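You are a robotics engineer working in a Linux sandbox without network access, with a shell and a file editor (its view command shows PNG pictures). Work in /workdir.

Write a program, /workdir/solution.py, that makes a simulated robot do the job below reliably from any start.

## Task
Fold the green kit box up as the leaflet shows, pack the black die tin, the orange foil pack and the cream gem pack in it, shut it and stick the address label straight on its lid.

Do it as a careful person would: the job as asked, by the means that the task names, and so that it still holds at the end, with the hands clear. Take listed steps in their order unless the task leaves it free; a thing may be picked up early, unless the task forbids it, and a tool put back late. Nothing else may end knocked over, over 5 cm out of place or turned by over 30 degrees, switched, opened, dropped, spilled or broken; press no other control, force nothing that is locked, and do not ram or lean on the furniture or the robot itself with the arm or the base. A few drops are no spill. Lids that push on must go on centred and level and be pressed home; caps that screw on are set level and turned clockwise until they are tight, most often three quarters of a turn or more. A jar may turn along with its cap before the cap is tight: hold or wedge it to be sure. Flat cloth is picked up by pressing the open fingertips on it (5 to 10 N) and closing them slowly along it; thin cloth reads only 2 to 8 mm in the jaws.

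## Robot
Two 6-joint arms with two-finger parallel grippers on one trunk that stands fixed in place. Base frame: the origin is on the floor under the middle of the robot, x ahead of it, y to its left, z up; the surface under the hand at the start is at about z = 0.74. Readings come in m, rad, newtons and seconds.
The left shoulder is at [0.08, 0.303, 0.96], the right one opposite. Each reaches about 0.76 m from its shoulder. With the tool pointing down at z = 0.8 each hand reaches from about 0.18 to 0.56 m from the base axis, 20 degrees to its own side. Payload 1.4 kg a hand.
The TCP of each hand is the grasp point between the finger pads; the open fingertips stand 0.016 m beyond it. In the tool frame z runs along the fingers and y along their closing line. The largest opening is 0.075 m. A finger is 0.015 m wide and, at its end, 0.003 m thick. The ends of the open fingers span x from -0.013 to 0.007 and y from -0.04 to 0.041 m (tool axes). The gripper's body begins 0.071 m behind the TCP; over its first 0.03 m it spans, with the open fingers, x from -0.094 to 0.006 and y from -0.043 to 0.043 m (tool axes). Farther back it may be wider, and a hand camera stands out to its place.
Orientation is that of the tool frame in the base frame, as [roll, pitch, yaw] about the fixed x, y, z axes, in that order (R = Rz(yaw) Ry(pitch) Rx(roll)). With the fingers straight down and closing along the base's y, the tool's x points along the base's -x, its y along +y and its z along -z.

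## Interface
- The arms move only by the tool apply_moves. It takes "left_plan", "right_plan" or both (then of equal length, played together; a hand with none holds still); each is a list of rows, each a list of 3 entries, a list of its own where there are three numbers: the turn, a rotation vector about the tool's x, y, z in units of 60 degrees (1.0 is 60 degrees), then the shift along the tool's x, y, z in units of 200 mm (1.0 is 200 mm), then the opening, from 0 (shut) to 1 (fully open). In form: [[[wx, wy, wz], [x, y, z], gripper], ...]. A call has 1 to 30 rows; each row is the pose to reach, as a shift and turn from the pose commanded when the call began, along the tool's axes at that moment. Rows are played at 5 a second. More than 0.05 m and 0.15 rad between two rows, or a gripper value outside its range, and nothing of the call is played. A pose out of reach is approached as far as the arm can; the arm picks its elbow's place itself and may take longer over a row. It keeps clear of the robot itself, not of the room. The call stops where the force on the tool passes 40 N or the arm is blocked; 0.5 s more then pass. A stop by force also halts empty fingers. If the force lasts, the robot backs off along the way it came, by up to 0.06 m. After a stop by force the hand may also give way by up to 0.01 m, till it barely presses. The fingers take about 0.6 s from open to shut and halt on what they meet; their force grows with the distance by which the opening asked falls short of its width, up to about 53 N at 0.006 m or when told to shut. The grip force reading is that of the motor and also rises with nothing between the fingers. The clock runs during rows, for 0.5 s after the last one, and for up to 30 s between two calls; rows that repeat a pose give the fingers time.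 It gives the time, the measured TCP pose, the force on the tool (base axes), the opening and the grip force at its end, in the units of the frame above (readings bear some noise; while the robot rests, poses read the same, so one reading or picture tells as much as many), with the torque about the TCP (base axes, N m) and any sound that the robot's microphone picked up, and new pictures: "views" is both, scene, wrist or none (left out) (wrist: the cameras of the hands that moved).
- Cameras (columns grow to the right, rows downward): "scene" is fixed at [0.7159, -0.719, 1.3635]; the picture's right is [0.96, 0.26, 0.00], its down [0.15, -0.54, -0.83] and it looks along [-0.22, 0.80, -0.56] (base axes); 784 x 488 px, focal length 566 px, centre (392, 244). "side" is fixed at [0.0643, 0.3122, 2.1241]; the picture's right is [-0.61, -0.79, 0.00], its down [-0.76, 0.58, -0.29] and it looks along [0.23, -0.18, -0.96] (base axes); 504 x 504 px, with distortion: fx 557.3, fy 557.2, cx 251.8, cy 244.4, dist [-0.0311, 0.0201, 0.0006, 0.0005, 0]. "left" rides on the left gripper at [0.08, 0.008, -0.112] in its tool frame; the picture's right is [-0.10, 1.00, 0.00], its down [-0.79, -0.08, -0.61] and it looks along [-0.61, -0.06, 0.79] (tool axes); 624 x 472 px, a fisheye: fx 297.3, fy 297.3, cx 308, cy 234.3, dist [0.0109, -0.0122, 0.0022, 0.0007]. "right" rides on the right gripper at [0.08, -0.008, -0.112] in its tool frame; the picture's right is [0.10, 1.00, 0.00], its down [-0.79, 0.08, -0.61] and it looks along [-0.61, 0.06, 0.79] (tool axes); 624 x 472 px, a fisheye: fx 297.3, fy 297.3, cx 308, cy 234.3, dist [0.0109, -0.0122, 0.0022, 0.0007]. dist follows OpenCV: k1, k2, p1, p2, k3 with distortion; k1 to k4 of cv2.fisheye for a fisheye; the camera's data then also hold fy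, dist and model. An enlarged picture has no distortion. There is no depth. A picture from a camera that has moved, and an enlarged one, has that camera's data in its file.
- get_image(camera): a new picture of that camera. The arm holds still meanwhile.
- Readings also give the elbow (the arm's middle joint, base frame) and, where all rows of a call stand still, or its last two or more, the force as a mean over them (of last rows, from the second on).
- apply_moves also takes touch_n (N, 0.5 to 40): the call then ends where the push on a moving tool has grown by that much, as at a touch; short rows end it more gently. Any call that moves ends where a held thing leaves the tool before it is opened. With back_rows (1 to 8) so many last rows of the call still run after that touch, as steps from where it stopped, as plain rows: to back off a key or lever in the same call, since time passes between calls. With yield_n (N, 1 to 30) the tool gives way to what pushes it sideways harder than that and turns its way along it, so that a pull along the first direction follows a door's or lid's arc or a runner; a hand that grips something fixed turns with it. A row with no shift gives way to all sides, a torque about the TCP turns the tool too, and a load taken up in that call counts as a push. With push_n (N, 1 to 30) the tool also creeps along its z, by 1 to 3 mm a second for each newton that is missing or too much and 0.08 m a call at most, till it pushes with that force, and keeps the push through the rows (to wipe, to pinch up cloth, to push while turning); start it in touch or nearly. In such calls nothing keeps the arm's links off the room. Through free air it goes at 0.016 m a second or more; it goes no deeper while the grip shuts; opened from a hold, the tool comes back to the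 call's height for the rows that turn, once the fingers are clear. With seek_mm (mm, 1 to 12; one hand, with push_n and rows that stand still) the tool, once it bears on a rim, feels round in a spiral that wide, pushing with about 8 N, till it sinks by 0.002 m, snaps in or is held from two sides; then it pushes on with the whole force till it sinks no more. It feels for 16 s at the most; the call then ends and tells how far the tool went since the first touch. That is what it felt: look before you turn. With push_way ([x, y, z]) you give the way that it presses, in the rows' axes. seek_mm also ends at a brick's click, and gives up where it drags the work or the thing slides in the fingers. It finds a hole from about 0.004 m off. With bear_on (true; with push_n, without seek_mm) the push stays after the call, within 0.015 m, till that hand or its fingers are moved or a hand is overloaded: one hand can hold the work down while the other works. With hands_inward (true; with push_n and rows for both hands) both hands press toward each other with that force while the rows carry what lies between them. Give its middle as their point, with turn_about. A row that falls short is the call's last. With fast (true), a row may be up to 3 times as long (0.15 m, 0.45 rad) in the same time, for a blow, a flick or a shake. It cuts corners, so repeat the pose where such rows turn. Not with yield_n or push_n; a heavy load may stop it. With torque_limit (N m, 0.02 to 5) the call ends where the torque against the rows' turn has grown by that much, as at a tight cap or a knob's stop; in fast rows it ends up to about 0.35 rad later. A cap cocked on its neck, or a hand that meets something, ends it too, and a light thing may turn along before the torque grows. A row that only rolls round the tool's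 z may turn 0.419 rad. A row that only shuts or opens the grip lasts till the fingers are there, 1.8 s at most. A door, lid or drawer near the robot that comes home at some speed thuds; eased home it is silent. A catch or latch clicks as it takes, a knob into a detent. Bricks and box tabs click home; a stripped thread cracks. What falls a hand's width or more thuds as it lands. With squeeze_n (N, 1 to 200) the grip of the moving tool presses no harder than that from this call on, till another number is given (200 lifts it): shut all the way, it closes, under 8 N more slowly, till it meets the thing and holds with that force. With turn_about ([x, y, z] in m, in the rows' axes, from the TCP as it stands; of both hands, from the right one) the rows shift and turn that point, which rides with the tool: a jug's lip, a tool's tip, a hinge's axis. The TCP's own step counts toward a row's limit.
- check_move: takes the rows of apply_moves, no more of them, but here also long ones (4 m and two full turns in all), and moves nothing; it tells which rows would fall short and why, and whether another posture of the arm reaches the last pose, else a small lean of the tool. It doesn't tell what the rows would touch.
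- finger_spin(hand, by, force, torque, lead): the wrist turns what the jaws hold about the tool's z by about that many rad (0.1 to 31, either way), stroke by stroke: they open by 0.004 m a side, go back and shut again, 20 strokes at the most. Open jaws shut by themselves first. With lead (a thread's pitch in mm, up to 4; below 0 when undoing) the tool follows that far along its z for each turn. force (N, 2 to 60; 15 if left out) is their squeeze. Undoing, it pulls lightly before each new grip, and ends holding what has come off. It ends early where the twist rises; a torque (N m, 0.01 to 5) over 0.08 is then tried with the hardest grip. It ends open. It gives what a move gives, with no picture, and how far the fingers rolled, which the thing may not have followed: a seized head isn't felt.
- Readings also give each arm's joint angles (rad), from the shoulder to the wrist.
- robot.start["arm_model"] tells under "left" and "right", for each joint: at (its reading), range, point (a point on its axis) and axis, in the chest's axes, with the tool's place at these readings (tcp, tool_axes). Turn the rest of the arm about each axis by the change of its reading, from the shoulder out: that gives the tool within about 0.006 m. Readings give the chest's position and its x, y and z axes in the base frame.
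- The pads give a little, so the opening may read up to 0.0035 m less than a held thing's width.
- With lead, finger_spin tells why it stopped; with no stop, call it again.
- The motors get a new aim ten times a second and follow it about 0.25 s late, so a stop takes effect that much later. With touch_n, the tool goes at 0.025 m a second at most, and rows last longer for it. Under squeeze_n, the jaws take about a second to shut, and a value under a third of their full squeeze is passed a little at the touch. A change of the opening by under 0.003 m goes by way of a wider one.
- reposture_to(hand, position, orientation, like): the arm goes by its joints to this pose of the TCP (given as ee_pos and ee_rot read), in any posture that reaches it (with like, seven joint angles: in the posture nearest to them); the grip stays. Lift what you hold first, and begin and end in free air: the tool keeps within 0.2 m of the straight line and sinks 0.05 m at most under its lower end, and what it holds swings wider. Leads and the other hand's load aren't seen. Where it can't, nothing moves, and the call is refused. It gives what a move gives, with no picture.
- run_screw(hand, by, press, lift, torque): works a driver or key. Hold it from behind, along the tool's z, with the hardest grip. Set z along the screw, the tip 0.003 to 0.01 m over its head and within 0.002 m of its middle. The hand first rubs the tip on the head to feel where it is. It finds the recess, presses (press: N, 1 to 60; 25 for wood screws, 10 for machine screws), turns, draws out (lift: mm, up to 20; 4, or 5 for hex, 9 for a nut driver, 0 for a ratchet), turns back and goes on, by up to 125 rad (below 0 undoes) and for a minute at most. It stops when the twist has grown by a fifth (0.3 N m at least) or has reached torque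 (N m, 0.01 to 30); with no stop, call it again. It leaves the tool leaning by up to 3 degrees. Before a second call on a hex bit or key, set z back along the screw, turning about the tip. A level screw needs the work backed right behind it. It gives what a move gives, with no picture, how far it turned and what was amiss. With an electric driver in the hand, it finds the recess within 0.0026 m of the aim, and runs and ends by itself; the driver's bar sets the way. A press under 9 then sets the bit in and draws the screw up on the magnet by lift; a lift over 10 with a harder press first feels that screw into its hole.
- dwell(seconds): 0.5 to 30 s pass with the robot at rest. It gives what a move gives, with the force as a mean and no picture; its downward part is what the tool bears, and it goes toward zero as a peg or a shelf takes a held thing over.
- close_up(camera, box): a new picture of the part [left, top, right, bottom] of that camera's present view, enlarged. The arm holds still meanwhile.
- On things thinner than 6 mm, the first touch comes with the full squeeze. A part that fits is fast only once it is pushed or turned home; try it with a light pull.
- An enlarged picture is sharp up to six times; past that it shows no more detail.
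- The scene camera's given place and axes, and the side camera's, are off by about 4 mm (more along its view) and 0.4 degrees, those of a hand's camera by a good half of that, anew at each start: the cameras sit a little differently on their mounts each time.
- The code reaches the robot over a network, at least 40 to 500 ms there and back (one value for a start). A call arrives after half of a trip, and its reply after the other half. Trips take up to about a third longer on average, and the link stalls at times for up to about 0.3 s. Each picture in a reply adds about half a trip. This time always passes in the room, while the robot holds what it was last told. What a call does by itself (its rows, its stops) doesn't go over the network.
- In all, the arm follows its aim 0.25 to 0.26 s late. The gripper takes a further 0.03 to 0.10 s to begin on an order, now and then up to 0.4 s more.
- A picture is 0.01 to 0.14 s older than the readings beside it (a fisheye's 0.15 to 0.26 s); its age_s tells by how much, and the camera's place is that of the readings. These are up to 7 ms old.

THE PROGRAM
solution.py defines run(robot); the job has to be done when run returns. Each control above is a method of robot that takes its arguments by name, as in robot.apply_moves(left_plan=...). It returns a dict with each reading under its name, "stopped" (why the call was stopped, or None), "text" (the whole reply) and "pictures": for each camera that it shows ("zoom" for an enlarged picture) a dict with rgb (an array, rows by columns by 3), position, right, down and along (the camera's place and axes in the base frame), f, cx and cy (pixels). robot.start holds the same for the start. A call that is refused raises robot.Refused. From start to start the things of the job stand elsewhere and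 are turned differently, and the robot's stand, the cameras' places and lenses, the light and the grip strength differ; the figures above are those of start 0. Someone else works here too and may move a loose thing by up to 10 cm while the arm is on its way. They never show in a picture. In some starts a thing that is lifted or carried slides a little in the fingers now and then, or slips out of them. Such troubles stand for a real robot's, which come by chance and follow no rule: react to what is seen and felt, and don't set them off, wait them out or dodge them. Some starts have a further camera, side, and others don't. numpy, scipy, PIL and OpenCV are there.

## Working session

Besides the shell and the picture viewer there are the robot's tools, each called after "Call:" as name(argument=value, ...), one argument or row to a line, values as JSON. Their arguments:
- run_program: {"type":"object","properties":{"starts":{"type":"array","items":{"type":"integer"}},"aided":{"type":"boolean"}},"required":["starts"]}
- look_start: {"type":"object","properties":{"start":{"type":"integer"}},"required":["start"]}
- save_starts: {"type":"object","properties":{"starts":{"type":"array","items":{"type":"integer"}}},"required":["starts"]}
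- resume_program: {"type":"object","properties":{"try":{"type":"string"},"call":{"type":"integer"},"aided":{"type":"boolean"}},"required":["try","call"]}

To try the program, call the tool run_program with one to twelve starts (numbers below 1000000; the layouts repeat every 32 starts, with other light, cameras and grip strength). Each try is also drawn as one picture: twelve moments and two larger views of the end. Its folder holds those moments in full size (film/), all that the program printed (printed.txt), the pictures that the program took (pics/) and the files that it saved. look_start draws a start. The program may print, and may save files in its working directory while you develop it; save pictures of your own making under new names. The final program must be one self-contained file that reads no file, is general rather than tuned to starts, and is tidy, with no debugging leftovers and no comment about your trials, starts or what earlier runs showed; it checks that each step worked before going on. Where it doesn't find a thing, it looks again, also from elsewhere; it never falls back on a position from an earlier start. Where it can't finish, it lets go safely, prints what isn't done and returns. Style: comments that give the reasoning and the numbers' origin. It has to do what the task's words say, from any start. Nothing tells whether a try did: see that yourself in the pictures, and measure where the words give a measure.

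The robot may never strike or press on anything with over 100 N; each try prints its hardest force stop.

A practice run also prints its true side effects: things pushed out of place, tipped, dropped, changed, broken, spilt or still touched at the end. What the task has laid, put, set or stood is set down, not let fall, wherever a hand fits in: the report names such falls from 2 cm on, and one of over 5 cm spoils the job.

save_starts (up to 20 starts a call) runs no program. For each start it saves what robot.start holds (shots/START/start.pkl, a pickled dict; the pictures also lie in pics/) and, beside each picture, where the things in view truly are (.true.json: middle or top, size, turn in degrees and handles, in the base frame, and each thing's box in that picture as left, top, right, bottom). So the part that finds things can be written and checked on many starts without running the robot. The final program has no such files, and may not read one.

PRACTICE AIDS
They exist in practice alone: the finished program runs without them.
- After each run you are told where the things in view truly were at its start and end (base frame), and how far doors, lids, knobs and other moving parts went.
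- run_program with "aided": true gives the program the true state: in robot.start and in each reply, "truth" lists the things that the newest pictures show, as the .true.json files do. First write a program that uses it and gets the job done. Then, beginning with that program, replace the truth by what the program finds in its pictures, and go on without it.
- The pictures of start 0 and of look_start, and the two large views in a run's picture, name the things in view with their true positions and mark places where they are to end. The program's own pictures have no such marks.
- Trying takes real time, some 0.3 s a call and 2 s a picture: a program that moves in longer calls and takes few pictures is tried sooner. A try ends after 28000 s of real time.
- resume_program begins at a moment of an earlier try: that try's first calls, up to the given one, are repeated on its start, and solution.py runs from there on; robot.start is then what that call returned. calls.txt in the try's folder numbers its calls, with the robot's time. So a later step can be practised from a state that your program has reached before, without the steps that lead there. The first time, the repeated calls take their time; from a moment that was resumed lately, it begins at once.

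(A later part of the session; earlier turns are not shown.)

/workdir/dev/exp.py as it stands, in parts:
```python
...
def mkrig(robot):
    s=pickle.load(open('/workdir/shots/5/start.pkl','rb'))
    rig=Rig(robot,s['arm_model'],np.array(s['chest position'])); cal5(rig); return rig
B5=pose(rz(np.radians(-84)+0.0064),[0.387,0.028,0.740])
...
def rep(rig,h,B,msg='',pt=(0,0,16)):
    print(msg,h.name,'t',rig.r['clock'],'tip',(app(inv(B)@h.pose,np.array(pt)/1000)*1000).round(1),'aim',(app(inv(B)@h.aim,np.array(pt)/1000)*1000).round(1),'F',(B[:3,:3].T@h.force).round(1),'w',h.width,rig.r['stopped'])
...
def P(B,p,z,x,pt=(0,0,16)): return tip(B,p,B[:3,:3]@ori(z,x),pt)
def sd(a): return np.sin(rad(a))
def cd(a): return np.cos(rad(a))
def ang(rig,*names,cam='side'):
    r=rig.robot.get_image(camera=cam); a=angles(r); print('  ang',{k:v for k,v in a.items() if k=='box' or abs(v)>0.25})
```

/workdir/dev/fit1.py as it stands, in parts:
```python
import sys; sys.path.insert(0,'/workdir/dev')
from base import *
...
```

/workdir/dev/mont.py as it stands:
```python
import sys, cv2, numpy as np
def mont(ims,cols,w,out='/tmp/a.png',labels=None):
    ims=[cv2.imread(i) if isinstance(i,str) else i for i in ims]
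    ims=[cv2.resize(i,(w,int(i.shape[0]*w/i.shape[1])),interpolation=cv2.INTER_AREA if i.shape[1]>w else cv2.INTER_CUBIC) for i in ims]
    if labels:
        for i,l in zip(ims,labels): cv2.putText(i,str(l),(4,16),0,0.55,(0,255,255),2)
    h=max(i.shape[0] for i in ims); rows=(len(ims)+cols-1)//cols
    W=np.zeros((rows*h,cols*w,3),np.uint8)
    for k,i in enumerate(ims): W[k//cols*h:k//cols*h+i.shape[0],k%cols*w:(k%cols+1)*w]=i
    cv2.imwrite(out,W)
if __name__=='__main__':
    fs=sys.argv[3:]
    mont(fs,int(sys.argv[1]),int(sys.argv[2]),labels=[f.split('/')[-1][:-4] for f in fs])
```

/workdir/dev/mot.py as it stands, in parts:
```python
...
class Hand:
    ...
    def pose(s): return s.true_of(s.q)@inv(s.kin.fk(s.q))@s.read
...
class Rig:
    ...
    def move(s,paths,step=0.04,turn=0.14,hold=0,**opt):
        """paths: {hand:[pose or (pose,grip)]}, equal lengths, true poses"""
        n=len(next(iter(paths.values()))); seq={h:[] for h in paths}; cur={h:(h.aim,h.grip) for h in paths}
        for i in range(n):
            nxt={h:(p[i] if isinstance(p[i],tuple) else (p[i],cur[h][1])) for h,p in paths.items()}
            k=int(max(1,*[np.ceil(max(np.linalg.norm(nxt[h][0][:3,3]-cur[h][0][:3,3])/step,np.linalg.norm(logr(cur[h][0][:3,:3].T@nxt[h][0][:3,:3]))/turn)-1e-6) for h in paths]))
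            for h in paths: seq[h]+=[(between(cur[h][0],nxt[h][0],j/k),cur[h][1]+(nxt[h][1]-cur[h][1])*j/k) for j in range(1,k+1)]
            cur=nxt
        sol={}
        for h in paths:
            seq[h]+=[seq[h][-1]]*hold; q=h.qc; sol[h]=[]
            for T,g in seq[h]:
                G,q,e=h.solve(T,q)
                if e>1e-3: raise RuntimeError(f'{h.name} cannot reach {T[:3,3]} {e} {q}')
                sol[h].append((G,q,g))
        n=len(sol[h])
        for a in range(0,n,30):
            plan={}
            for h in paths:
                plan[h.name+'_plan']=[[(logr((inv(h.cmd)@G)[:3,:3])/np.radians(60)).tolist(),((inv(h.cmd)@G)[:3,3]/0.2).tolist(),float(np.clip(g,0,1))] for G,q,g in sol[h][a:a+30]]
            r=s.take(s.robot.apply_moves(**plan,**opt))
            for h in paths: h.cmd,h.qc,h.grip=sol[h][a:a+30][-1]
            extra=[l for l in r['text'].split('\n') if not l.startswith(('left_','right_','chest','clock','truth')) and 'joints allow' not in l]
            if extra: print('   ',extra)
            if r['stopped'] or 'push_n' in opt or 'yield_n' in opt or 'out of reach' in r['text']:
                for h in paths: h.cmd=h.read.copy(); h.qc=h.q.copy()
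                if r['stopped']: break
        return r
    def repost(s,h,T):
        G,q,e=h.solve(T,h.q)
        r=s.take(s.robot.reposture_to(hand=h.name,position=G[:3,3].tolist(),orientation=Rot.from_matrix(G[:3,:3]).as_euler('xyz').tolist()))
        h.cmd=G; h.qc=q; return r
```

```bash
cd /workdir; sed -i "s/and 'joints allow' not in l\]/and 'joints allow' not in l and 'stops so far' not in l]/" dev/mot.py
cat >> dev/exp.py <<'EOF'
import sys
def quiet(): sys.stdout=open('log.txt','w',buffering=1)
EOF
cat > solution.py <<'EOF'
import sys
sys.path.insert(0,'/workdir/dev')
from exp import *
def run(robot):
    quiet()
    rig=mkrig(robot); L,R=rig.L,rig.R; B=B5
    zL=(0.5,0.2,-1); xL=(-1,-0.5,0)
    rig.repost(L,P(B,(-40,-20,120),zL,xL))
    z=(-1,0,-1); x=(0,-1,0); pt=(0,-37.5,16)
    rig.repost(R,P(B,(170,-95,100),z,x,pt))
    rig.move({L:[(P(B,(-40,-20,40),zL,xL),0),P(B,(-40,-20,15),zL,xL)],R:[P(B,(160,-95,40),z,x,pt),P(B,(160,-95,10),z,x,pt)]},hold=1)
    rig.move({L:[P(B,(-40,-20,-8),zL,xL)],R:[P(B,(160,-95,0),z,x,pt)]},step=0.004,hold=1); rep(rig,L,B); rep(rig,R,B,pt=pt)
    for xx in (152,148,144):
        rig.move({R:[P(B,(xx,-95,0),z,x,pt)]},hold=1); rep(rig,R,B,pt=pt)
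    ang(rig,cam='right')
    for a in (5,10,20,30):
        rig.move({R:[P(B,(95+49*cd(a),-95,57*sd(a)),z,x,pt)]},step=0.004,hold=1); rep(rig,R,B,pt=pt)
        ang(rig,cam='right'); ang(rig)
EOF
```

```text
(no output)
```

Call:
run_program(
  starts=[5],
  aided=true,
)

```text
start 5: the program ran to its end; ended at 24 s after 20 calls; force stops 0; side effects: kit box is still touched; picture: runs/009_start5/film.png
truly, at the start (base frame, m): green kit box middle [0.387, 0.028, 0.741], turned -84.0 degrees; black die tin middle [0.506, 0.355, 0.757], turned -84.0 degrees; green kit box inside top [0.391, 0.028, 0.743], turned -84.0 degrees; orange foil pack middle [0.411, 0.351, 0.758], turned -87.0 degrees; cream gem pack middle [0.321, 0.347, 0.757], turned -91.0 degrees; address label middle [0.447, -0.397, 0.815], turned -86.0 degrees; label feeder middle [0.485, -0.394, 0.777], turned -86.0 degrees; green kit box left inner wall middle [0.365, 0.235, 0.741], turned to 0.0 degrees (shut 90.0, open 0.0); green kit box left wall top middle [0.369, 0.198, 0.741], turned to 0.0 degrees (shut 90.0, open 0.0); green kit box left outer wall middle [0.373, 0.16, 0.741], turned to 0.0 degrees (shut 90.0, open 0.0); green kit box left front ear middle [0.28, 0.14, 0.741], turned to -0.0 degrees (shut 90.0, open 0.0); kit goods board middle [0.411, 0.351, 0.744], turned -87.0 degrees; green kit box left back ear middle [0.469, 0.16, 0.741], turned to 0.0 degrees (shut 90.0, open 0.0); green kit box right inner wall middle [0.409, -0.179, 0.741], turned to 0.0 degrees (shut 90.0, open 0.0); green kit box front wall middle [0.292, 0.018, 0.741], turned to 0.0 degrees (shut 90.0, open 0.0); green kit box right wall top middle [0.405, -0.142, 0.741], turned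 to 0.0 degrees (shut 90.0, open 0.0)
truly, at the end (base frame, m): green kit box middle [0.388, 0.027, 0.741], turned -84.0 degrees; black die tin middle [0.506, 0.355, 0.757], turned -84.0 degrees; green kit box inside top [0.392, 0.028, 0.743], turned -84.0 degrees; orange foil pack middle [0.411, 0.351, 0.758], turned -87.0 degrees; cream gem pack middle [0.321, 0.347, 0.757], turned -91.0 degrees; address label middle [0.447, -0.397, 0.815], turned -86.0 degrees; green kit box right front ear middle [0.306, -0.104, 0.742], turned to 0.6 degrees (shut 90.0, open 0.0); green kit box front wall middle [0.292, 0.018, 0.741], turned to 0.0 degrees (shut 90.0, open 0.0); green kit box left outer wall middle [0.374, 0.16, 0.741], turned to 0.0 degrees (shut 90.0, open 0.0); green kit box left front ear middle [0.281, 0.14, 0.742], turned to 0.0 degrees (shut 90.0, open 0.0); green kit box right outer wall middle [0.401, -0.105, 0.741], turned to 0.0 degrees (shut 90.0, open 0.0); green kit box right wall top middle [0.405, -0.142, 0.742], turned to -0.0 degrees (shut 90.0, open 0.0); green kit box left wall top middle [0.37, 0.197, 0.742], turned to -0.0 degrees (shut 90.0, open 0.0); green kit box back wall middle [0.483, 0.037, 0.741], turned to 0.0 degrees (shut 90.0, open 0.0); green kit box right inner wall middle [0.409, -0.18, 0.742], turned to -0.0 degrees (shut 90.0, open 0.0); green kit box left back ear middle [0.469, 0.159, 0.742], turned to 0.0 degrees (shut 90.0, open 0.0)
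truly, parts that move: green kit box left inner wall turns from 90 (shut) to 0 (open) degrees: 0 at the start, 0 to 0 on the way, 0 at the end; green kit box left wall top turns from 90 (shut) to 0 (open) degrees: 0 at the start, 0 to 0 on the way, -0 at the end; green kit box left outer wall turns from 90 (shut) to 0 (open) degrees: 0 at the start, 0 to 0 on the way, 0 at the end; green kit box left front ear turns from 90 (shut) to 0 (open) degrees: -0 at the start, -0 to -0 on the way, 0 at the end; green kit box left back ear turns from 90 (shut) to 0 (open) degrees: 0 at the start, 0 to 0 on the way, 0 at the end; green kit box right inner wall turns from 90 (shut) to 0 (open) degrees: 0 at the start, 0 to 0 on the way, -0 at the end; green kit box front wall turns from 90 (shut) to 0 (open) degrees: 0 at the start, 0 to 0 on the way, 0 at the end; green kit box right wall top turns from 90 (shut) to 0 (open) degrees: 0 at the start, 0 to 0 on the way, -0 at the end
```

```bash
cd /workdir; d=$(ls -d runs/* | tail -1); cat $d/log.txt; python3 dev/mont.py 3 560 $(ls $d/pics/*_right.png | sed -n '2,6p') $d/film/11*
```

```text
 left t 7.2 tip [-41.7 -23.4  -0.2] aim [-40. -20.  -8.] F [-10.3  -5.3  34.4] w 0.0 None
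 right t 7.2 tip [160.5 -96.2   1.6] aim [160. -95.   0.] F [ 0.4 -2.6  3.7] w 0.075 None
 right t 8.6 tip [156.4 -96.5   1.3] aim [152. -95.   0.] F [8.2 1.2 9.5] w 0.0747 None
 right t 10.0 tip [153.8 -96.3   1.5] aim [148. -95.   0.] F [7.7 0.8 9.8] w 0.0747 None
 right t 11.3 tip [149.8 -96.1   1.2] aim [144. -95.   0.] F [ 8.8  1.2 11.2] w 0.0747 None
  ang {'box': ([0.387, 0.028, 0.741], -84.0, 0)}
 right t 13.6 tip [149.1 -96.3   2. ] aim [143.8 -95.    5. ] F [5.4 2.3 2.2] w 0.075 None
  ang {'box': ([0.387, 0.028, 0.741], -84.0, 0)}
  ang {'box': ([0.387, 0.028, 0.741], -84.0, 0)}
 right t 16.4 tip [146.1 -95.3   7.9] aim [143.3 -95.    9.9] F [ 0.5  2.3 -1.9] w 0.075 None
  ang {'box': ([0.387, 0.028, 0.741], -84.0, 0), 'right front ear': 0.6}
  ang {'box': ([0.387, 0.028, 0.741], -84.0, 0), 'right front ear': 0.6}
 right t 19.5 tip [142.4 -93.9  16.5] aim [141.  -95.   19.5] F [ 0.9  1.5 -2. ] w 0.075 None
  ang {'box': ([0.387, 0.028, 0.741], -84.0, 0), 'right front ear': 0.6}
  ang {'box': ([0.387, 0.028, 0.741], -84.0, 0), 'right front ear': 0.6}
 right t 22.6 tip [139.3 -93.7  26.3] aim [137.4 -95.   28.5] F [-0.2  0.2 -3.1] w 0.075 None
  ang {'box': ([0.388, 0.028, 0.741], -84.0, 0), 'right front ear': 0.6}
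  ang {'box': ([0.388, 0.027, 0.741], -84.0, 0), 'right front ear': 0.6}
```

View /tmp/a.png

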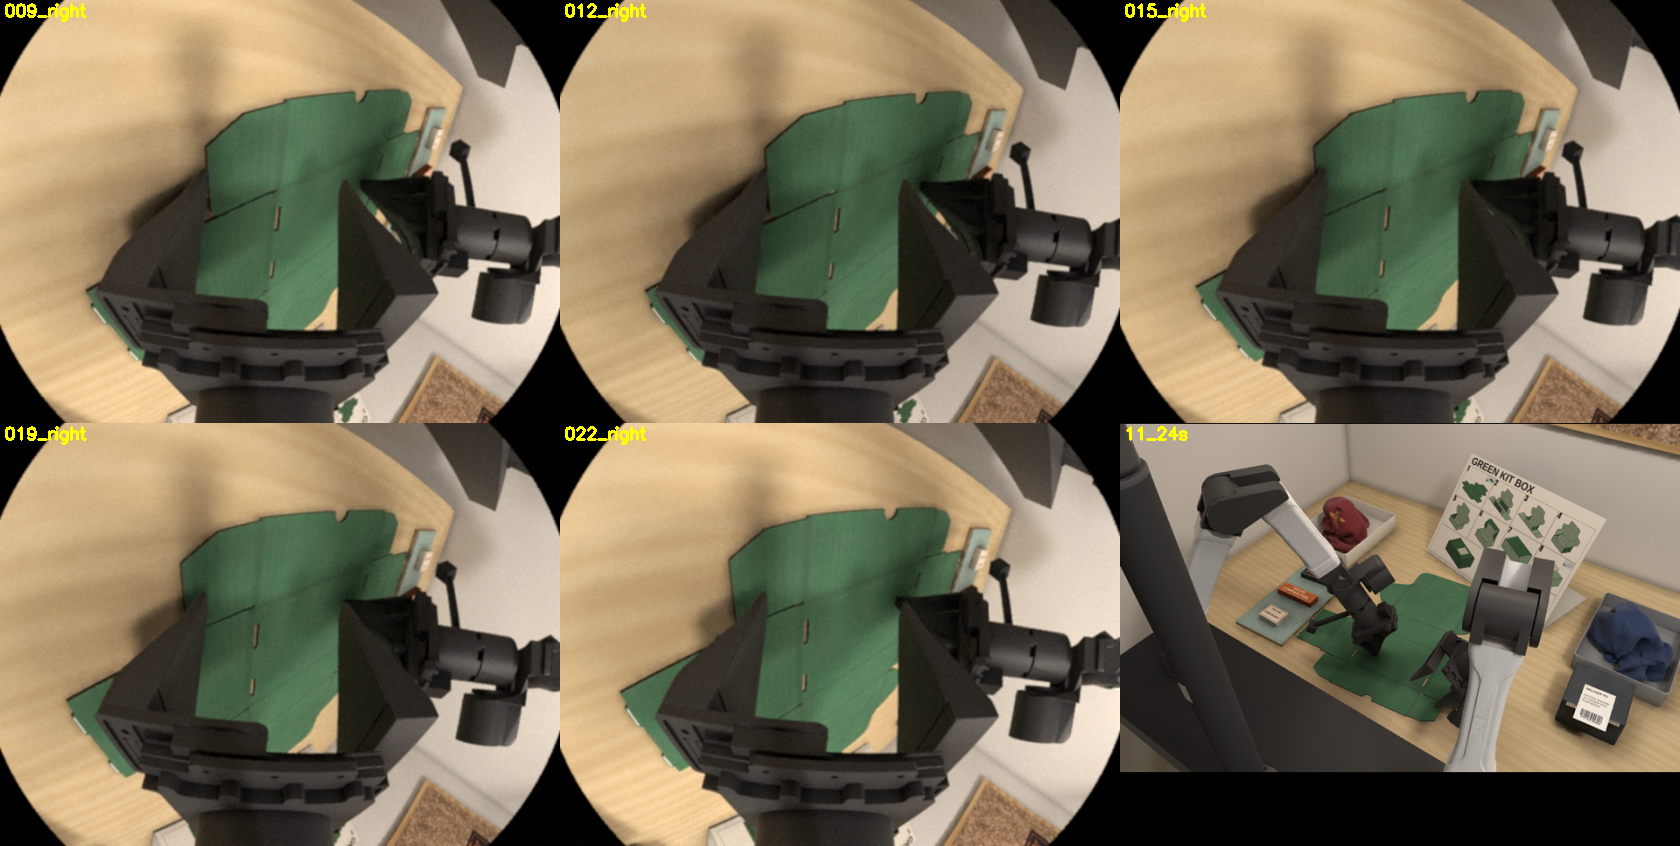

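```bash
cd /workdir; cat > solution.py <<'EOF'
import sys
sys.path.insert(0,'/workdir/dev')
from exp import *
def run(robot):
    quiet()
    rig=mkrig(robot); L,R=rig.L,rig.R; B=B5
    zL=(0.6,0.2,-1); xL=(-1,-0.5,0)
    rig.repost(L,P(B,(-60,-20,120),zL,xL))
    b=12; z=(-sd(b),0,-cd(b)); x=(0,-1,0); pt=(0,-37.5,16)
    rig.repost(R,P(B,(170,-95,100),z,x,pt))
    rig.move({L:[(P(B,(-60,-20,40),zL,xL),0),P(B,(-60,-20,15),zL,xL)],R:[P(B,(160,-95,40),z,x,pt),P(B,(160,-95,10),z,x,pt)]},hold=1)
    rig.move({L:[P(B,(-60,-20,-5),zL,xL)],R:[P(B,(160,-95,-1),z,x,pt)]},step=0.004,hold=1); rep(rig,L,B); rep(rig,R,B,pt=pt)
    for xx in (150,143):
        rig.move({R:[P(B,(xx,-95,-1),z,x,pt)]},hold=1); rep(rig,R,B,pt=pt)
    ang(rig,cam='right')
    for a in (5,10,20,30):
        rig.move({R:[P(B,(95+48*cd(a),-95,52*sd(a)),z,x,pt)]},step=0.004,hold=1); rep(rig,R,B,pt=pt)
        ang(rig,cam='right')
    rig.move({R:[P(B,(180,-95,52),z,x,pt)]}); ang(rig,cam='right')
    rig.move({R:[P(B,(252,0,52),z,x,pt),P(B,(252,0,10),z,x,pt)]})
    rig.move({R:[P(B,(252,0,-1),z,x,pt),P(B,(232,0,-1),z,x,pt)]},step=0.004,hold=1); rep(rig,R,B,pt=pt)
    for a in (2,5,10,20):
        rig.move({R:[P(B,(98+134*cd(a),0,138*sd(a)),z,x,pt)]},step=0.004,hold=1); rep(rig,R,B,pt=pt)
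        ang(rig,cam='right')
EOF
```

```text
(no output)
```

Call:
run_program(
  starts=[5],
  aided=true,
)

```text
start 5: the program ran to its end; ended at 38 s after 27 calls; force stops 0; side effects: kit box is still touched; picture: runs/010_start5/film.png
truly, at the start (base frame, m): green kit box middle [0.387, 0.028, 0.741], turned -84.0 degrees; black die tin middle [0.506, 0.355, 0.757], turned -84.0 degrees; green kit box inside top [0.391, 0.028, 0.743], turned -84.0 degrees; orange foil pack middle [0.411, 0.351, 0.758], turned -87.0 degrees; cream gem pack middle [0.321, 0.347, 0.757], turned -91.0 degrees; address label middle [0.447, -0.397, 0.815], turned -86.0 degrees; label feeder middle [0.485, -0.394, 0.777], turned -86.0 degrees; green kit box left inner wall middle [0.365, 0.235, 0.741], turned to 0.0 degrees (shut 90.0, open 0.0); green kit box left wall top middle [0.369, 0.198, 0.741], turned to 0.0 degrees (shut 90.0, open 0.0); green kit box left outer wall middle [0.373, 0.16, 0.741], turned to 0.0 degrees (shut 90.0, open 0.0); green kit box left front ear middle [0.28, 0.14, 0.741], turned to -0.0 degrees (shut 90.0, open 0.0); kit goods board middle [0.411, 0.351, 0.744], turned -87.0 degrees; green kit box left back ear middle [0.469, 0.16, 0.741], turned to 0.0 degrees (shut 90.0, open 0.0); green kit box right inner wall middle [0.409, -0.179, 0.741], turned to 0.0 degrees (shut 90.0, open 0.0); green kit box front wall middle [0.292, 0.018, 0.741], turned to 0.0 degrees (shut 90.0, open 0.0); green kit box right wall top middle [0.405, -0.142, 0.741], turned to 0.0 degrees (shut 90.0, open 0.0)
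truly, at the end (base frame, m): green kit box middle [0.388, 0.026, 0.741], turned -84.0 degrees; black die tin middle [0.506, 0.355, 0.757], turned -84.0 degrees; green kit box inside top [0.392, 0.027, 0.743], turned -84.0 degrees; orange foil pack middle [0.411, 0.351, 0.758], turned -87.0 degrees; cream gem pack middle [0.321, 0.347, 0.757], turned -91.0 degrees; address label middle [0.447, -0.397, 0.815], turned -86.0 degrees; green kit box right inner wall middle [0.41, -0.181, 0.742], turned to -0.1 degrees (shut 90.0, open 0.0); green kit box left outer wall middle [0.374, 0.159, 0.741], turned to 0.0 degrees (shut 90.0, open 0.0); green kit box right wall top middle [0.406, -0.144, 0.742], turned to -0.1 degrees (shut 90.0, open 0.0); green kit box right outer wall middle [0.402, -0.106, 0.742], turned to 0.1 degrees (shut 90.0, open 0.0); green kit box left front ear middle [0.281, 0.138, 0.742], turned to 0.0 degrees (shut 90.0, open 0.0); green kit box front wall middle [0.293, 0.016, 0.742], turned to 0.0 degrees (shut 90.0, open 0.0); green kit box left wall top middle [0.37, 0.196, 0.742], turned to -0.0 degrees (shut 90.0, open 0.0); green kit box left back ear middle [0.47, 0.158, 0.742], turned to 0.0 degrees (shut 90.0, open 0.0); green kit box right back ear middle [0.495, -0.086, 0.742], turned to -0.0 degrees (shut 90.0, open 0.0); green kit box right front ear middle [0.307, -0.105, 0.742], turned to 1.2 degrees (shut 90.0, open 0.0)
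truly, parts that move: green kit box left inner wall turns from 90 (shut) to 0 (open) degrees: 0 at the start, 0 to 0 on the way, -0 at the end; green kit box left wall top turns from 90 (shut) to 0 (open) degrees: 0 at the start, 0 to 0 on the way, -0 at the end; green kit box left outer wall turns from 90 (shut) to 0 (open) degrees: 0 at the start, 0 to 0 on the way, 0 at the end; green kit box left front ear turns from 90 (shut) to 0 (open) degrees: -0 at the start, -0 to -0 on the way, 0 at the end; green kit box left back ear turns from 90 (shut) to 0 (open) degrees: 0 at the start, 0 to 0 on the way, 0 at the end; green kit box right inner wall turns from 90 (shut) to 0 (open) degrees: 0 at the start, -0.1 to 3.1 on the way, -0.1 at the end; green kit box front wall turns from 90 (shut) to 0 (open) degrees: 0 at the start, 0 to 0 on the way, 0 at the end; green kit box right wall top turns from 90 (shut) to 0 (open) degrees: 0 at the start, -0.1 to 3.4 on the way, -0.1 at the end
```

```bash
cd /workdir; d=$(ls -d runs/* | tail -1); cat $d/log.txt; python3 dev/mont.py 4 420 $(ls $d/pics/*_right.png | sed -n '2p;4p;6,11p')
```

```text
 left t 7.3 tip [-61.8 -23.7   1.3] aim [-60. -20.  -5.] F [-12.1  -5.5  31.7] w 0.0 None
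 right t 7.3 tip [160.3 -95.1   1. ] aim [160. -95.  -1.] F [0.7 0.5 1.7] w 0.075 None
 right t 8.7 tip [151.4 -94.9  -0. ] aim [150. -95.  -1.] F [ 0.9 -2.1  0.7] w 0.075 None
 right t 10.1 tip [149.8 -94.6  -0.4] aim [143. -95.  -1.] F [ 4.8 -1.7  4.2] w 0.075 None
  ang {'box': ([0.387, 0.028, 0.741], -84.0, 0)}
 right t 12.3 tip [149.5 -96.6   2.7] aim [142.8 -95.    4.5] F [ 2.3 -0.1 -2.6] w 0.075 None
  ang {'box': ([0.387, 0.028, 0.741], -84.0, 0), 'right front ear': 1.2}
 right t 14.6 tip [144.6 -93.9   8.1] aim [142.3 -95.    9. ] F [-1.1  3.  -1.5] w 0.075 None
  ang {'box': ([0.387, 0.028, 0.741], -84.0, 0), 'right front ear': 1.2}
 right t 17.0 tip [142.2 -94.5  16.3] aim [140.1 -95.   17.8] F [ 1.1  1.  -2. ] w 0.075 None
  ang {'box': ([0.388, 0.027, 0.741], -84.0, 0), 'right front ear': 1.2}
 right t 19.4 tip [137.9 -94.2  23.6] aim [136.6 -95.   26. ] F [ 0.6  0.6 -2.6] w 0.075 None
  ang {'box': ([0.388, 0.027, 0.741], -84.0, 0), 'right front ear': 1.2}
  ang {'box': ([0.388, 0.027, 0.741], -84.0, 0), 'right front ear': 1.2}
 right t 26.9 tip [239.3   0.1   0.3] aim [232.  -0.  -1.] F [ 2.4 -4.5  0.9] w 0.075 None
 right t 28.5 tip [239.4   0.5   2.5] aim [231.9   0.    4.8] F [ 3.5  0.8 -1.9] w 0.075 None
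  ang {'box': ([0.388, 0.027, 0.741], -84.0, 0), 'right outer wall': 0.9, 'right front ear': 1.2}
 right t 30.7 tip [239.    0.3   9.9] aim [231.5   0.   12. ] F [ 3.7  0.5 -1.4] w 0.075 None
  ang {'box': ([0.388, 0.027, 0.741], -84.0, 0), 'right inner wall': 1.1, 'right wall top': 1.3, 'right outer wall': 2.6, 'right front ear': 1.2}
 right t 33.4 tip [237.8   0.5  21.5] aim [230.  -0.  24.] F [ 3.   1.4 -2.2] w 0.075 None
  ang {'box': ([0.388, 0.027, 0.741], -84.0, 0), 'right inner wall': 3.1, 'right wall top': 3.4, 'right outer wall': 5.4, 'right front ear': 1.2}
 right t 36.7 tip [225.4   1.1  45.5] aim [223.9  -0.   47.2] F [-0.5  4.2 -1.5] w 0.075 None
  ang {'box': ([0.388, 0.026, 0.741], -84.0, 0), 'right front ear': 1.2}
```

View /tmp/a.png

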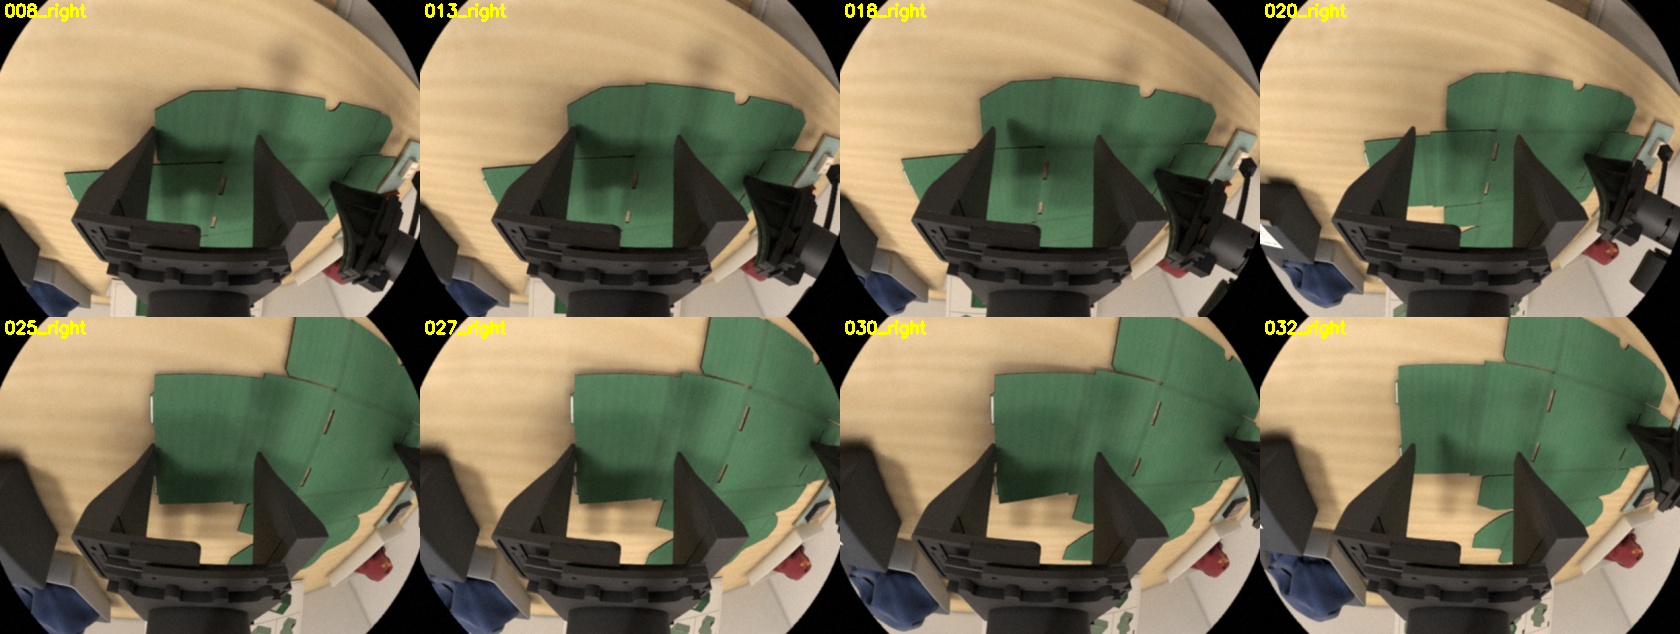

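```bash
cd /workdir; cat > solution.py <<'EOF'
import sys
sys.path.insert(0,'/workdir/dev')
from exp import *
def run(robot):
    quiet()
    rig=mkrig(robot); L,R=rig.L,rig.R; B=B5
    zL=(0.6,0.2,-1); xL=(-1,-0.5,0)
    rig.repost(L,P(B,(-60,-20,120),zL,xL))
    b=12; z=(-sd(b),0,-cd(b)); x=(0,-1,0); pt=(0,-37.5,16)
    rig.repost(R,P(B,(170,-95,100),z,x,pt))
    rig.move({L:[(P(B,(-60,-20,40),zL,xL),0),P(B,(-60,-20,15),zL,xL)],R:[P(B,(160,-95,40),z,x,pt),P(B,(160,-95,10),z,x,pt)]},hold=1)
    rig.move({L:[P(B,(-60,-20,3),zL,xL),P(B,(-62,-22,-5),zL,xL)],R:[P(B,(160,-95,2),z,x,pt),P(B,(160,-95,-1),z,x,pt)]},step=0.004,hold=1); rep(rig,L,B); rep(rig,R,B,pt=pt)
    rig.move({R:[P(B,(134,-95,-2),z,x,pt)]},step=0.004,hold=1); rep(rig,R,B,pt=pt)
    for a in (5,10,15,20,30,45):
        rig.move({R:[P(B,(95+39*cd(a),-95,45*sd(a)),z,x,pt)]},step=0.004); rep(rig,R,B,pt=pt)
        ang(rig,cam='right')
    rig.move({R:[P(B,(180,-95,62),z,x,pt)]}); ang(rig,cam='right')
    rig.move({R:[P(B,(252,0,52),z,x,pt),P(B,(252,0,10),z,x,pt)]})
    rig.move({R:[P(B,(252,0,-1),z,x,pt),P(B,(226,0,-1),z,x,pt)]},step=0.004,hold=1); rep(rig,R,B,pt=pt)
    for a in (5,10,15,20,25,30,40):
        rig.move({R:[P(B,(98+(128-a*0.3)*cd(a),0,(130-a*0.3)*sd(a)),z,x,pt)]},step=0.004); rep(rig,R,B,pt=pt)
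        ang(rig,cam='right')
EOF
```

```text
(no output)
```

Call:
run_program(
  starts=[5],
  aided=true,
)

```text
start 5: the program ran to its end; ended at 46 s after 35 calls; force stops 0; side effects: kit box is still touched; picture: runs/011_start5/film.png
truly, at the start (base frame, m): green kit box middle [0.387, 0.028, 0.741], turned -84.0 degrees; black die tin middle [0.506, 0.355, 0.757], turned -84.0 degrees; green kit box inside top [0.391, 0.028, 0.743], turned -84.0 degrees; orange foil pack middle [0.411, 0.351, 0.758], turned -87.0 degrees; cream gem pack middle [0.321, 0.347, 0.757], turned -91.0 degrees; address label middle [0.447, -0.397, 0.815], turned -86.0 degrees; label feeder middle [0.485, -0.394, 0.777], turned -86.0 degrees; green kit box left inner wall middle [0.365, 0.235, 0.741], turned to 0.0 degrees (shut 90.0, open 0.0); green kit box left wall top middle [0.369, 0.198, 0.741], turned to 0.0 degrees (shut 90.0, open 0.0); green kit box left outer wall middle [0.373, 0.16, 0.741], turned to 0.0 degrees (shut 90.0, open 0.0); green kit box left front ear middle [0.28, 0.14, 0.741], turned to -0.0 degrees (shut 90.0, open 0.0); kit goods board middle [0.411, 0.351, 0.744], turned -87.0 degrees; green kit box left back ear middle [0.469, 0.16, 0.741], turned to 0.0 degrees (shut 90.0, open 0.0); green kit box right inner wall middle [0.409, -0.179, 0.741], turned to 0.0 degrees (shut 90.0, open 0.0); green kit box front wall middle [0.292, 0.018, 0.741], turned to 0.0 degrees (shut 90.0, open 0.0); green kit box right wall top middle [0.405, -0.142, 0.741], turned to 0.0 degrees (shut 90.0, open 0.0)
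truly, at the end (base frame, m): green kit box middle [0.388, 0.027, 0.741], turned -84.0 degrees; black die tin middle [0.506, 0.355, 0.757], turned -84.0 degrees; green kit box inside top [0.392, 0.027, 0.743], turned -84.0 degrees; orange foil pack middle [0.411, 0.351, 0.758], turned -87.0 degrees; cream gem pack middle [0.321, 0.347, 0.757], turned -91.0 degrees; address label middle [0.447, -0.397, 0.815], turned -86.0 degrees; green kit box left outer wall middle [0.375, 0.159, 0.742], turned to 0.0 degrees (shut 90.0, open 0.0); green kit box left front ear middle [0.281, 0.139, 0.742], turned to 0.0 degrees (shut 90.0, open 0.0); green kit box right wall top middle [0.406, -0.143, 0.742], turned to -0.5 degrees (shut 90.0, open 0.0); green kit box right outer wall middle [0.402, -0.106, 0.742], turned to 0.7 degrees (shut 90.0, open 0.0); green kit box front wall middle [0.293, 0.017, 0.741], turned to 0.0 degrees (shut 90.0, open 0.0); green kit box left wall top middle [0.371, 0.196, 0.742], turned to -0.0 degrees (shut 90.0, open 0.0); green kit box right inner wall middle [0.41, -0.181, 0.742], turned to -0.3 degrees (shut 90.0, open 0.0); green kit box left back ear middle [0.47, 0.158, 0.742], turned to 0.0 degrees (shut 90.0, open 0.0); green kit box right front ear middle [0.307, -0.105, 0.746], turned to 9.8 degrees (shut 90.0, open 0.0); green kit box back wall middle [0.484, 0.036, 0.742], turned to 0.0 degrees (shut 90.0, open 0.0)
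truly, parts that move: green kit box left inner wall turns from 90 (shut) to 0 (open) degrees: 0 at the start, 0 to 0 on the way, -0 at the end; green kit box left wall top turns from 90 (shut) to 0 (open) degrees: 0 at the start, 0 to 0 on the way, -0 at the end; green kit box left outer wall turns from 90 (shut) to 0 (open) degrees: 0 at the start, 0 to 0 on the way, 0 at the end; green kit box left front ear turns from 90 (shut) to 0 (open) degrees: -0 at the start, -0 to -0 on the way, 0 at the end; green kit box left back ear turns from 90 (shut) to 0 (open) degrees: 0 at the start, 0 to 0 on the way, 0 at the end; green kit box right inner wall turns from 90 (shut) to 0 (open) degrees: 0 at the start, -0.3 to 8.8 on the way, -0.3 at the end; green kit box front wall turns from 90 (shut) to 0 (open) degrees: 0 at the start, 0 to 0 on the way, 0 at the end; green kit box right wall top turns from 90 (shut) to 0 (open) degrees: 0 at the start, -0.5 to 9 on the way, -0.5 at the end
```

```bash
cd /workdir; d=$(ls -d runs/* | tail -1); cat $d/log.txt | sed "s/'box': ([^)]*), //"
```

```text
 left t 7.5 tip [-60.8 -23.5   2.1] aim [-62. -22.  -5.] F [-10.9  -4.4  31.5] w 0.0 None
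 right t 7.5 tip [160.7 -94.7   0.1] aim [160. -95.  -1.] F [0.5 0.2 2.2] w 0.075 None
 right t 10.0 tip [148.6 -96.7  -0.4] aim [134. -95.  -2.] F [ 6.3 -1.2  4.5] w 0.075 None
 right t 11.3 tip [148.6 -96.3   2.3] aim [133.9 -95.    3.9] F [ 4.8  0.8 -2.2] w 0.075 None
  ang {'right front ear': 2.0}
 right t 13.2 tip [148.4 -96.5   6.2] aim [133.4 -95.    7.8] F [ 3.9  2.5 -3. ] w 0.075 None
  ang {'right front ear': 6.0}
 right t 15.0 tip [147.9 -96.2  10.5] aim [132.7 -95.   11.6] F [ 2.5  2.7 -2. ] w 0.075 None
  ang {'right front ear': 10.3}
 right t 16.8 tip [147.2 -96.5  14.4] aim [131.6 -95.   15.4] F [ 6.9  0.6 -2.2] w 0.075 None
  ang {'right front ear': 14.3}
 right t 18.8 tip [145.  -96.6  20.6] aim [128.8 -95.   22.5] F [ 6.8 -3.2 -0.4] w 0.075 None
  ang {'right front ear': 20.8}
 right t 21.1 tip [139.9 -96.6  31.1] aim [122.6 -95.   31.8] F [ 3.9  1.  -1.3] w 0.075 None
  ang {'right front ear': 9.8}
  ang {'right front ear': 9.8}
 right t 29.0 tip [238.4   0.5  -0.2] aim [226.  -0.  -1.] F [ 5.4 -3.9  1.9] w 0.075 None
 right t 30.7 tip [238.3   0.6   8.9] aim [224.   -0.   11.2] F [ 4.3  1.4 -1.1] w 0.075 None
  ang {'right inner wall': 1.0, 'right wall top': 1.2, 'right outer wall': 2.4, 'right front ear': 9.8}
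 right t 33.0 tip [236.4   0.7  19.6] aim [221.1  -0.   22.1] F [ 5.1  0.7 -1.9] w 0.075 None
  ang {'right inner wall': 4.6, 'right wall top': 4.8, 'right outer wall': 3.2, 'right front ear': 9.8}
 right t 35.2 tip [233.5   0.6  30.5] aim [217.3  -0.   32.5] F [ 4.5  4.5 -1.1] w 0.075 None
  ang {'right inner wall': 8.8, 'right wall top': 9.0, 'right outer wall': 3.7, 'right front ear': 9.8}
 right t 37.5 tip [218.2  -1.5  41.5] aim [212.6  -0.   42.4] F [ 0.3  0.9 -2. ] w 0.075 None
  ang {'right wall top': -0.5, 'right inner wall': -0.3, 'right outer wall': 0.7, 'right front ear': 9.8}
 right t 39.7 tip [210.3   0.7  49.9] aim [207.2  -0.   51.8] F [ 0.3 -0.6 -1.9] w 0.075 None
  ang {'right wall top': -0.5, 'right inner wall': -0.3, 'right outer wall': 0.7, 'right front ear': 9.8}
 right t 42.0 tip [203.4   1.2  59. ] aim [201.1  -0.   60.5] F [-0.1  1.9 -1.7] w 0.075 None
  ang {'right wall top': -0.5, 'right inner wall': -0.3, 'right outer wall': 0.7, 'right front ear': 9.8}
 right t 44.8 tip [188.   -0.2  75.2] aim [186.9  -0.   75.9] F [-0.2  4.7 -1.2] w 0.075 None
  ang {'right wall top': -0.5, 'right outer wall': 0.7, 'right inner wall': -0.3, 'right front ear': 9.8}
```

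```bash
cd /workdir; sed -n '15,22p' runs/011_start5/calls.txt; cat > solution.py <<'EOF'
import sys
sys.path.insert(0,'/workdir/dev')
from exp import *
def run(robot):
    quiet()
    rig=mkrig(robot); L,R=rig.L,rig.R; B=B5@pose(None,[0.001,0.001,0])
    b=50; z=(-sd(b),0,-cd(b)); x=(0,-1,0); pt=(0,0,16)
    rig.move({R:[(P(B,(180,-95,50),z,x,pt),0),P(B,(165,-95,12),z,x,pt)]})
    rig.move({R:[P(B,(160,-95,2),z,x,pt),P(B,(140,-95,2),z,x,pt)]},step=0.008); rep(rig,R,B); ang(rig,cam='right')
    last=0
    for top in (45,70,90,110,130,150,170):
        arc=lambda a,r=42: P(B,(95+r*cd(a)+3*sd(a),-95,1.5+r*sd(a)-3*cd(a)),z,x,pt)
        rig.move({R:[arc(a) for a in np.arange(max(10,last-50),top+1,5)]},step=0.008); rep(rig,R,B); ang(rig,cam='right')
        rig.move({R:[arc(a) for a in np.arange(top,max(5,top-70),-10)]},step=0.008); rep(rig,R,B); ang(rig,cam='right'); last=top
    robot.dwell(seconds=10); ang(rig,cam='right')
    robot.dwell(seconds=30); ang(rig,cam='right')
EOF
```

```text
15 19.3 s get_image
16 21.1 s apply_moves
17 21.6 s get_image
18 23.1 s apply_moves
19 23.6 s get_image
20 25.8 s apply_moves
21 29.0 s apply_moves
22 30.7 s apply_moves
```

Call:
resume_program(
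  try="011_start5",
  call=19,
  aided=true,
)

```text
start 5: the program ran to its end; ended at 124 s after 35 calls; force stops 0; side effects: kit box is still touched; kit box right front ear is still touched; picture: runs/012_start5/film.png
truly, at the start (base frame, m): green kit box middle [0.387, 0.028, 0.741], turned -84.0 degrees; black die tin middle [0.506, 0.355, 0.757], turned -84.0 degrees; green kit box inside top [0.391, 0.028, 0.743], turned -84.0 degrees; orange foil pack middle [0.411, 0.351, 0.758], turned -87.0 degrees; cream gem pack middle [0.321, 0.347, 0.757], turned -91.0 degrees; address label middle [0.447, -0.397, 0.815], turned -86.0 degrees; label feeder middle [0.485, -0.394, 0.777], turned -86.0 degrees; green kit box left inner wall middle [0.365, 0.235, 0.741], turned to 0.0 degrees (shut 90.0, open 0.0); green kit box left wall top middle [0.369, 0.198, 0.741], turned to 0.0 degrees (shut 90.0, open 0.0); green kit box left outer wall middle [0.373, 0.16, 0.741], turned to 0.0 degrees (shut 90.0, open 0.0); green kit box left front ear middle [0.28, 0.14, 0.741], turned to -0.0 degrees (shut 90.0, open 0.0); kit goods board middle [0.411, 0.351, 0.744], turned -87.0 degrees; green kit box left back ear middle [0.469, 0.16, 0.741], turned to 0.0 degrees (shut 90.0, open 0.0); green kit box right inner wall middle [0.409, -0.179, 0.741], turned to 0.0 degrees (shut 90.0, open 0.0); green kit box front wall middle [0.292, 0.018, 0.741], turned to 0.0 degrees (shut 90.0, open 0.0); green kit box right wall top middle [0.405, -0.142, 0.741], turned to 0.0 degrees (shut 90.0, open 0.0)
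truly, at the end (base frame, m): green kit box middle [0.39, 0.023, 0.741], turned -84.0 degrees; black die tin middle [0.506, 0.355, 0.757], turned -84.0 degrees; green kit box inside top [0.394, 0.024, 0.743], turned -84.0 degrees; orange foil pack middle [0.411, 0.351, 0.758], turned -87.0 degrees; cream gem pack middle [0.321, 0.347, 0.757], turned -91.0 degrees; address label middle [0.447, -0.397, 0.815], turned -86.0 degrees; green kit box right front ear middle [0.305, -0.071, 0.767], turned to 110.5 degrees (shut 90.0, open 0.0); green kit box left outer wall middle [0.377, 0.156, 0.742], turned to 0.1 degrees (shut 90.0, open 0.0); green kit box left front ear middle [0.284, 0.135, 0.742], turned to 0.0 degrees (shut 90.0, open 0.0); green kit box front wall middle [0.295, 0.013, 0.741], turned to 0.0 degrees (shut 90.0, open 0.0); green kit box left wall top middle [0.373, 0.193, 0.742], turned to -0.0 degrees (shut 90.0, open 0.0); green kit box right outer wall middle [0.404, -0.109, 0.742], turned to 0.0 degrees (shut 90.0, open 0.0); green kit box left back ear middle [0.472, 0.155, 0.742], turned to 0.0 degrees (shut 90.0, open 0.0); green kit box right wall top middle [0.408, -0.147, 0.742], turned to -0.0 degrees (shut 90.0, open 0.0); green kit box back wall middle [0.486, 0.033, 0.742], turned to 0.0 degrees (shut 90.0, open 0.0); green kit box left inner wall middle [0.369, 0.23, 0.742], turned to -0.0 degrees (shut 90.0, open 0.0)
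truly, parts that move: green kit box left inner wall turns from 90 (shut) to 0 (open) degrees: 0 at the start, 0 to 0 on the way, -0 at the end; green kit box left wall top turns from 90 (shut) to 0 (open) degrees: 0 at the start, 0 to 0 on the way, -0 at the end; green kit box left outer wall turns from 90 (shut) to 0 (open) degrees: 0 at the start, 0 to 0.1 on the way, 0.1 at the end; green kit box left front ear turns from 90 (shut) to 0 (open) degrees: -0 at the start, -0 to -0 on the way, 0 at the end; green kit box left back ear turns from 90 (shut) to 0 (open) degrees: 0 at the start, 0 to 0 on the way, 0 at the end; green kit box right inner wall turns from 90 (shut) to 0 (open) degrees: 0 at the start, 0 to 0 on the way, -0 at the end; green kit box front wall turns from 90 (shut) to 0 (open) degrees: 0 at the start, 0 to 0.1 on the way, 0 at the end; green kit box right wall top turns from 90 (shut) to 0 (open) degrees: 0 at the start, 0 to 0 on the way, -0 at the end
```

```bash
cd /workdir; d=$(ls -d runs/* | tail -1); echo $d; cat $d/log.txt | sed "s/'box': ([^)]*), //"
```

```text
runs/012_start5
 right t 28.2 tip [141.3 -96.4   1.7] aim [140. -95.   2.] F [ 2.2  1.6 -0.8] w 0.0 None
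  ang {'right front ear': 13.9}
 right t 31.4 tip [128.3 -96.8  27.7] aim [126.8 -95.   29.1] F [ 2.3  0.7 -2.1] w 0.0 None
  ang {'right front ear': 42.8}
 right t 33.9 tip [136.9 -96.7  11.2] aim [136.3 -95.    9.5] F [ 0.4 -2.8  1.8] w 0.0 None
  ang {'right front ear': 26.3}
 right t 38.2 tip [113.8 -97.5  39.1] aim [112.2 -95.   39.9] F [ 1.6  1.8 -3. ] w 0.0 None
  ang {'right front ear': 65.1}
 right t 41.3 tip [136.5 -96.2   7.6] aim [136.9 -95.    5.8] F [-1.1 -1.3  2. ] w 0.0 None
  ang {'right front ear': 32.5}
 right t 46.0 tip [ 99.5 -97.6  43.6] aim [ 98.  -95.   43.5] F [ 1.8  2.8 -1.9] w 0.0 None
  ang {'right front ear': 85.7}
 right t 49.0 tip [132.6 -96.2  21.9] aim [132.9 -95.   19.9] F [-1.  -0.2  0.3] w 0.0 None
  ang {'right front ear': 43.9}
 right t 53.6 tip [ 83.4 -98.1  44. ] aim [ 83.5 -95.   42. ] F [ 1.5 -0.7  2.1] w 0.0 None
  ang {'right front ear': 106.7}
 right t 56.7 tip [124.8 -96.9  32.9] aim [124.3 -95.   31.7] F [-0.9 -2.6  1.7] w 0.0 None
  ang {'right front ear': 55.7}
 right t 61.3 tip [ 70.4 -97.6  38.8] aim [ 70.3 -95.   35.6] F [ 2.1 -0.9  2.7] w 0.0 None
  ang {'right front ear': 125.7}
 right t 64.5 tip [112.3 -95.8  41.5] aim [112.2 -95.   39.9] F [-1.2 -3.1  1.3] w 0.0 None
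  ang {'right front ear': 71.7}
 right t 69.1 tip [ 59.7 -97.9  28.5] aim [ 60.1 -95.   25.1] F [ 1.8 -2.7  2.1] w 0.0 None
  ang {'right front ear': 144.5}
 right t 72.2 tip [ 98.6 -97.4  44.9] aim [ 98.  -95.   43.5] F [-0.4 -1.3 -0.3] w 0.0 None
  ang {'right front ear': 90.5}
 right t 76.8 tip [ 53.3 -98.1  16.8] aim [ 54.2 -95.   11.7] F [ 1.5 -1.9  2.5] w 0.0 None
  ang {'right front ear': 163.6}
 right t 79.9 tip [ 83.5 -96.3  42.2] aim [ 83.5 -95.   42. ] F [ 0.1  1.6 -2.5] w 0.0 None
  ang {'right front ear': 110.0}
  ang {'right front ear': 109.8}
  ang {'right front ear': 110.5}
```

```bash
cd /workdir
cat > solution.py <<'EOF'
import sys
sys.path.insert(0,'/workdir/dev')
from exp import *
def run(robot):
    quiet()
    rig=mkrig(robot); L,R=rig.L,rig.R; B=B5@pose(None,[0.005,0.002,0])
    b=50; z=(-sd(b),0,-cd(b)); x=(0,-1,0); pt=(0,0,16)
    arc=lambda a,r=42: P(B,(95+r*cd(a)+3*sd(a),-95,1.5+r*sd(a)-3*cd(a)),z,x,pt)
    rig.move({R:[arc(a) for a in np.arange(110,30,-10)]},step=0.008); rep(rig,R,B); ang(rig,cam='right')
    robot.dwell(seconds=10); ang(rig,cam='right')
    for top,hold in ((170,0),(170,8),(185,0),(185,8)):
        rig.move({R:[arc(a) for a in np.arange(50,top+1,15)]},step=0.012); rep(rig,R,B); ang(rig,cam='right')
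        if hold: robot.dwell(seconds=hold)
        rig.move({R:[arc(a) for a in np.arange(top,45,-15)]},step=0.012); ang(rig,cam='right')
    robot.dwell(seconds=20); ang(rig,cam='right')
EOF
```

```text
(no output)
```

```bash
cd /workdir; tail -8 runs/012_start5/calls.txt
```

```text
47 76.8 s apply_moves
48 77.3 s get_image
49 79.9 s apply_moves
50 80.3 s get_image
51 91.5 s dwell
52 92.0 s get_image
53 123.1 s dwell
54 123.5 s get_image
```

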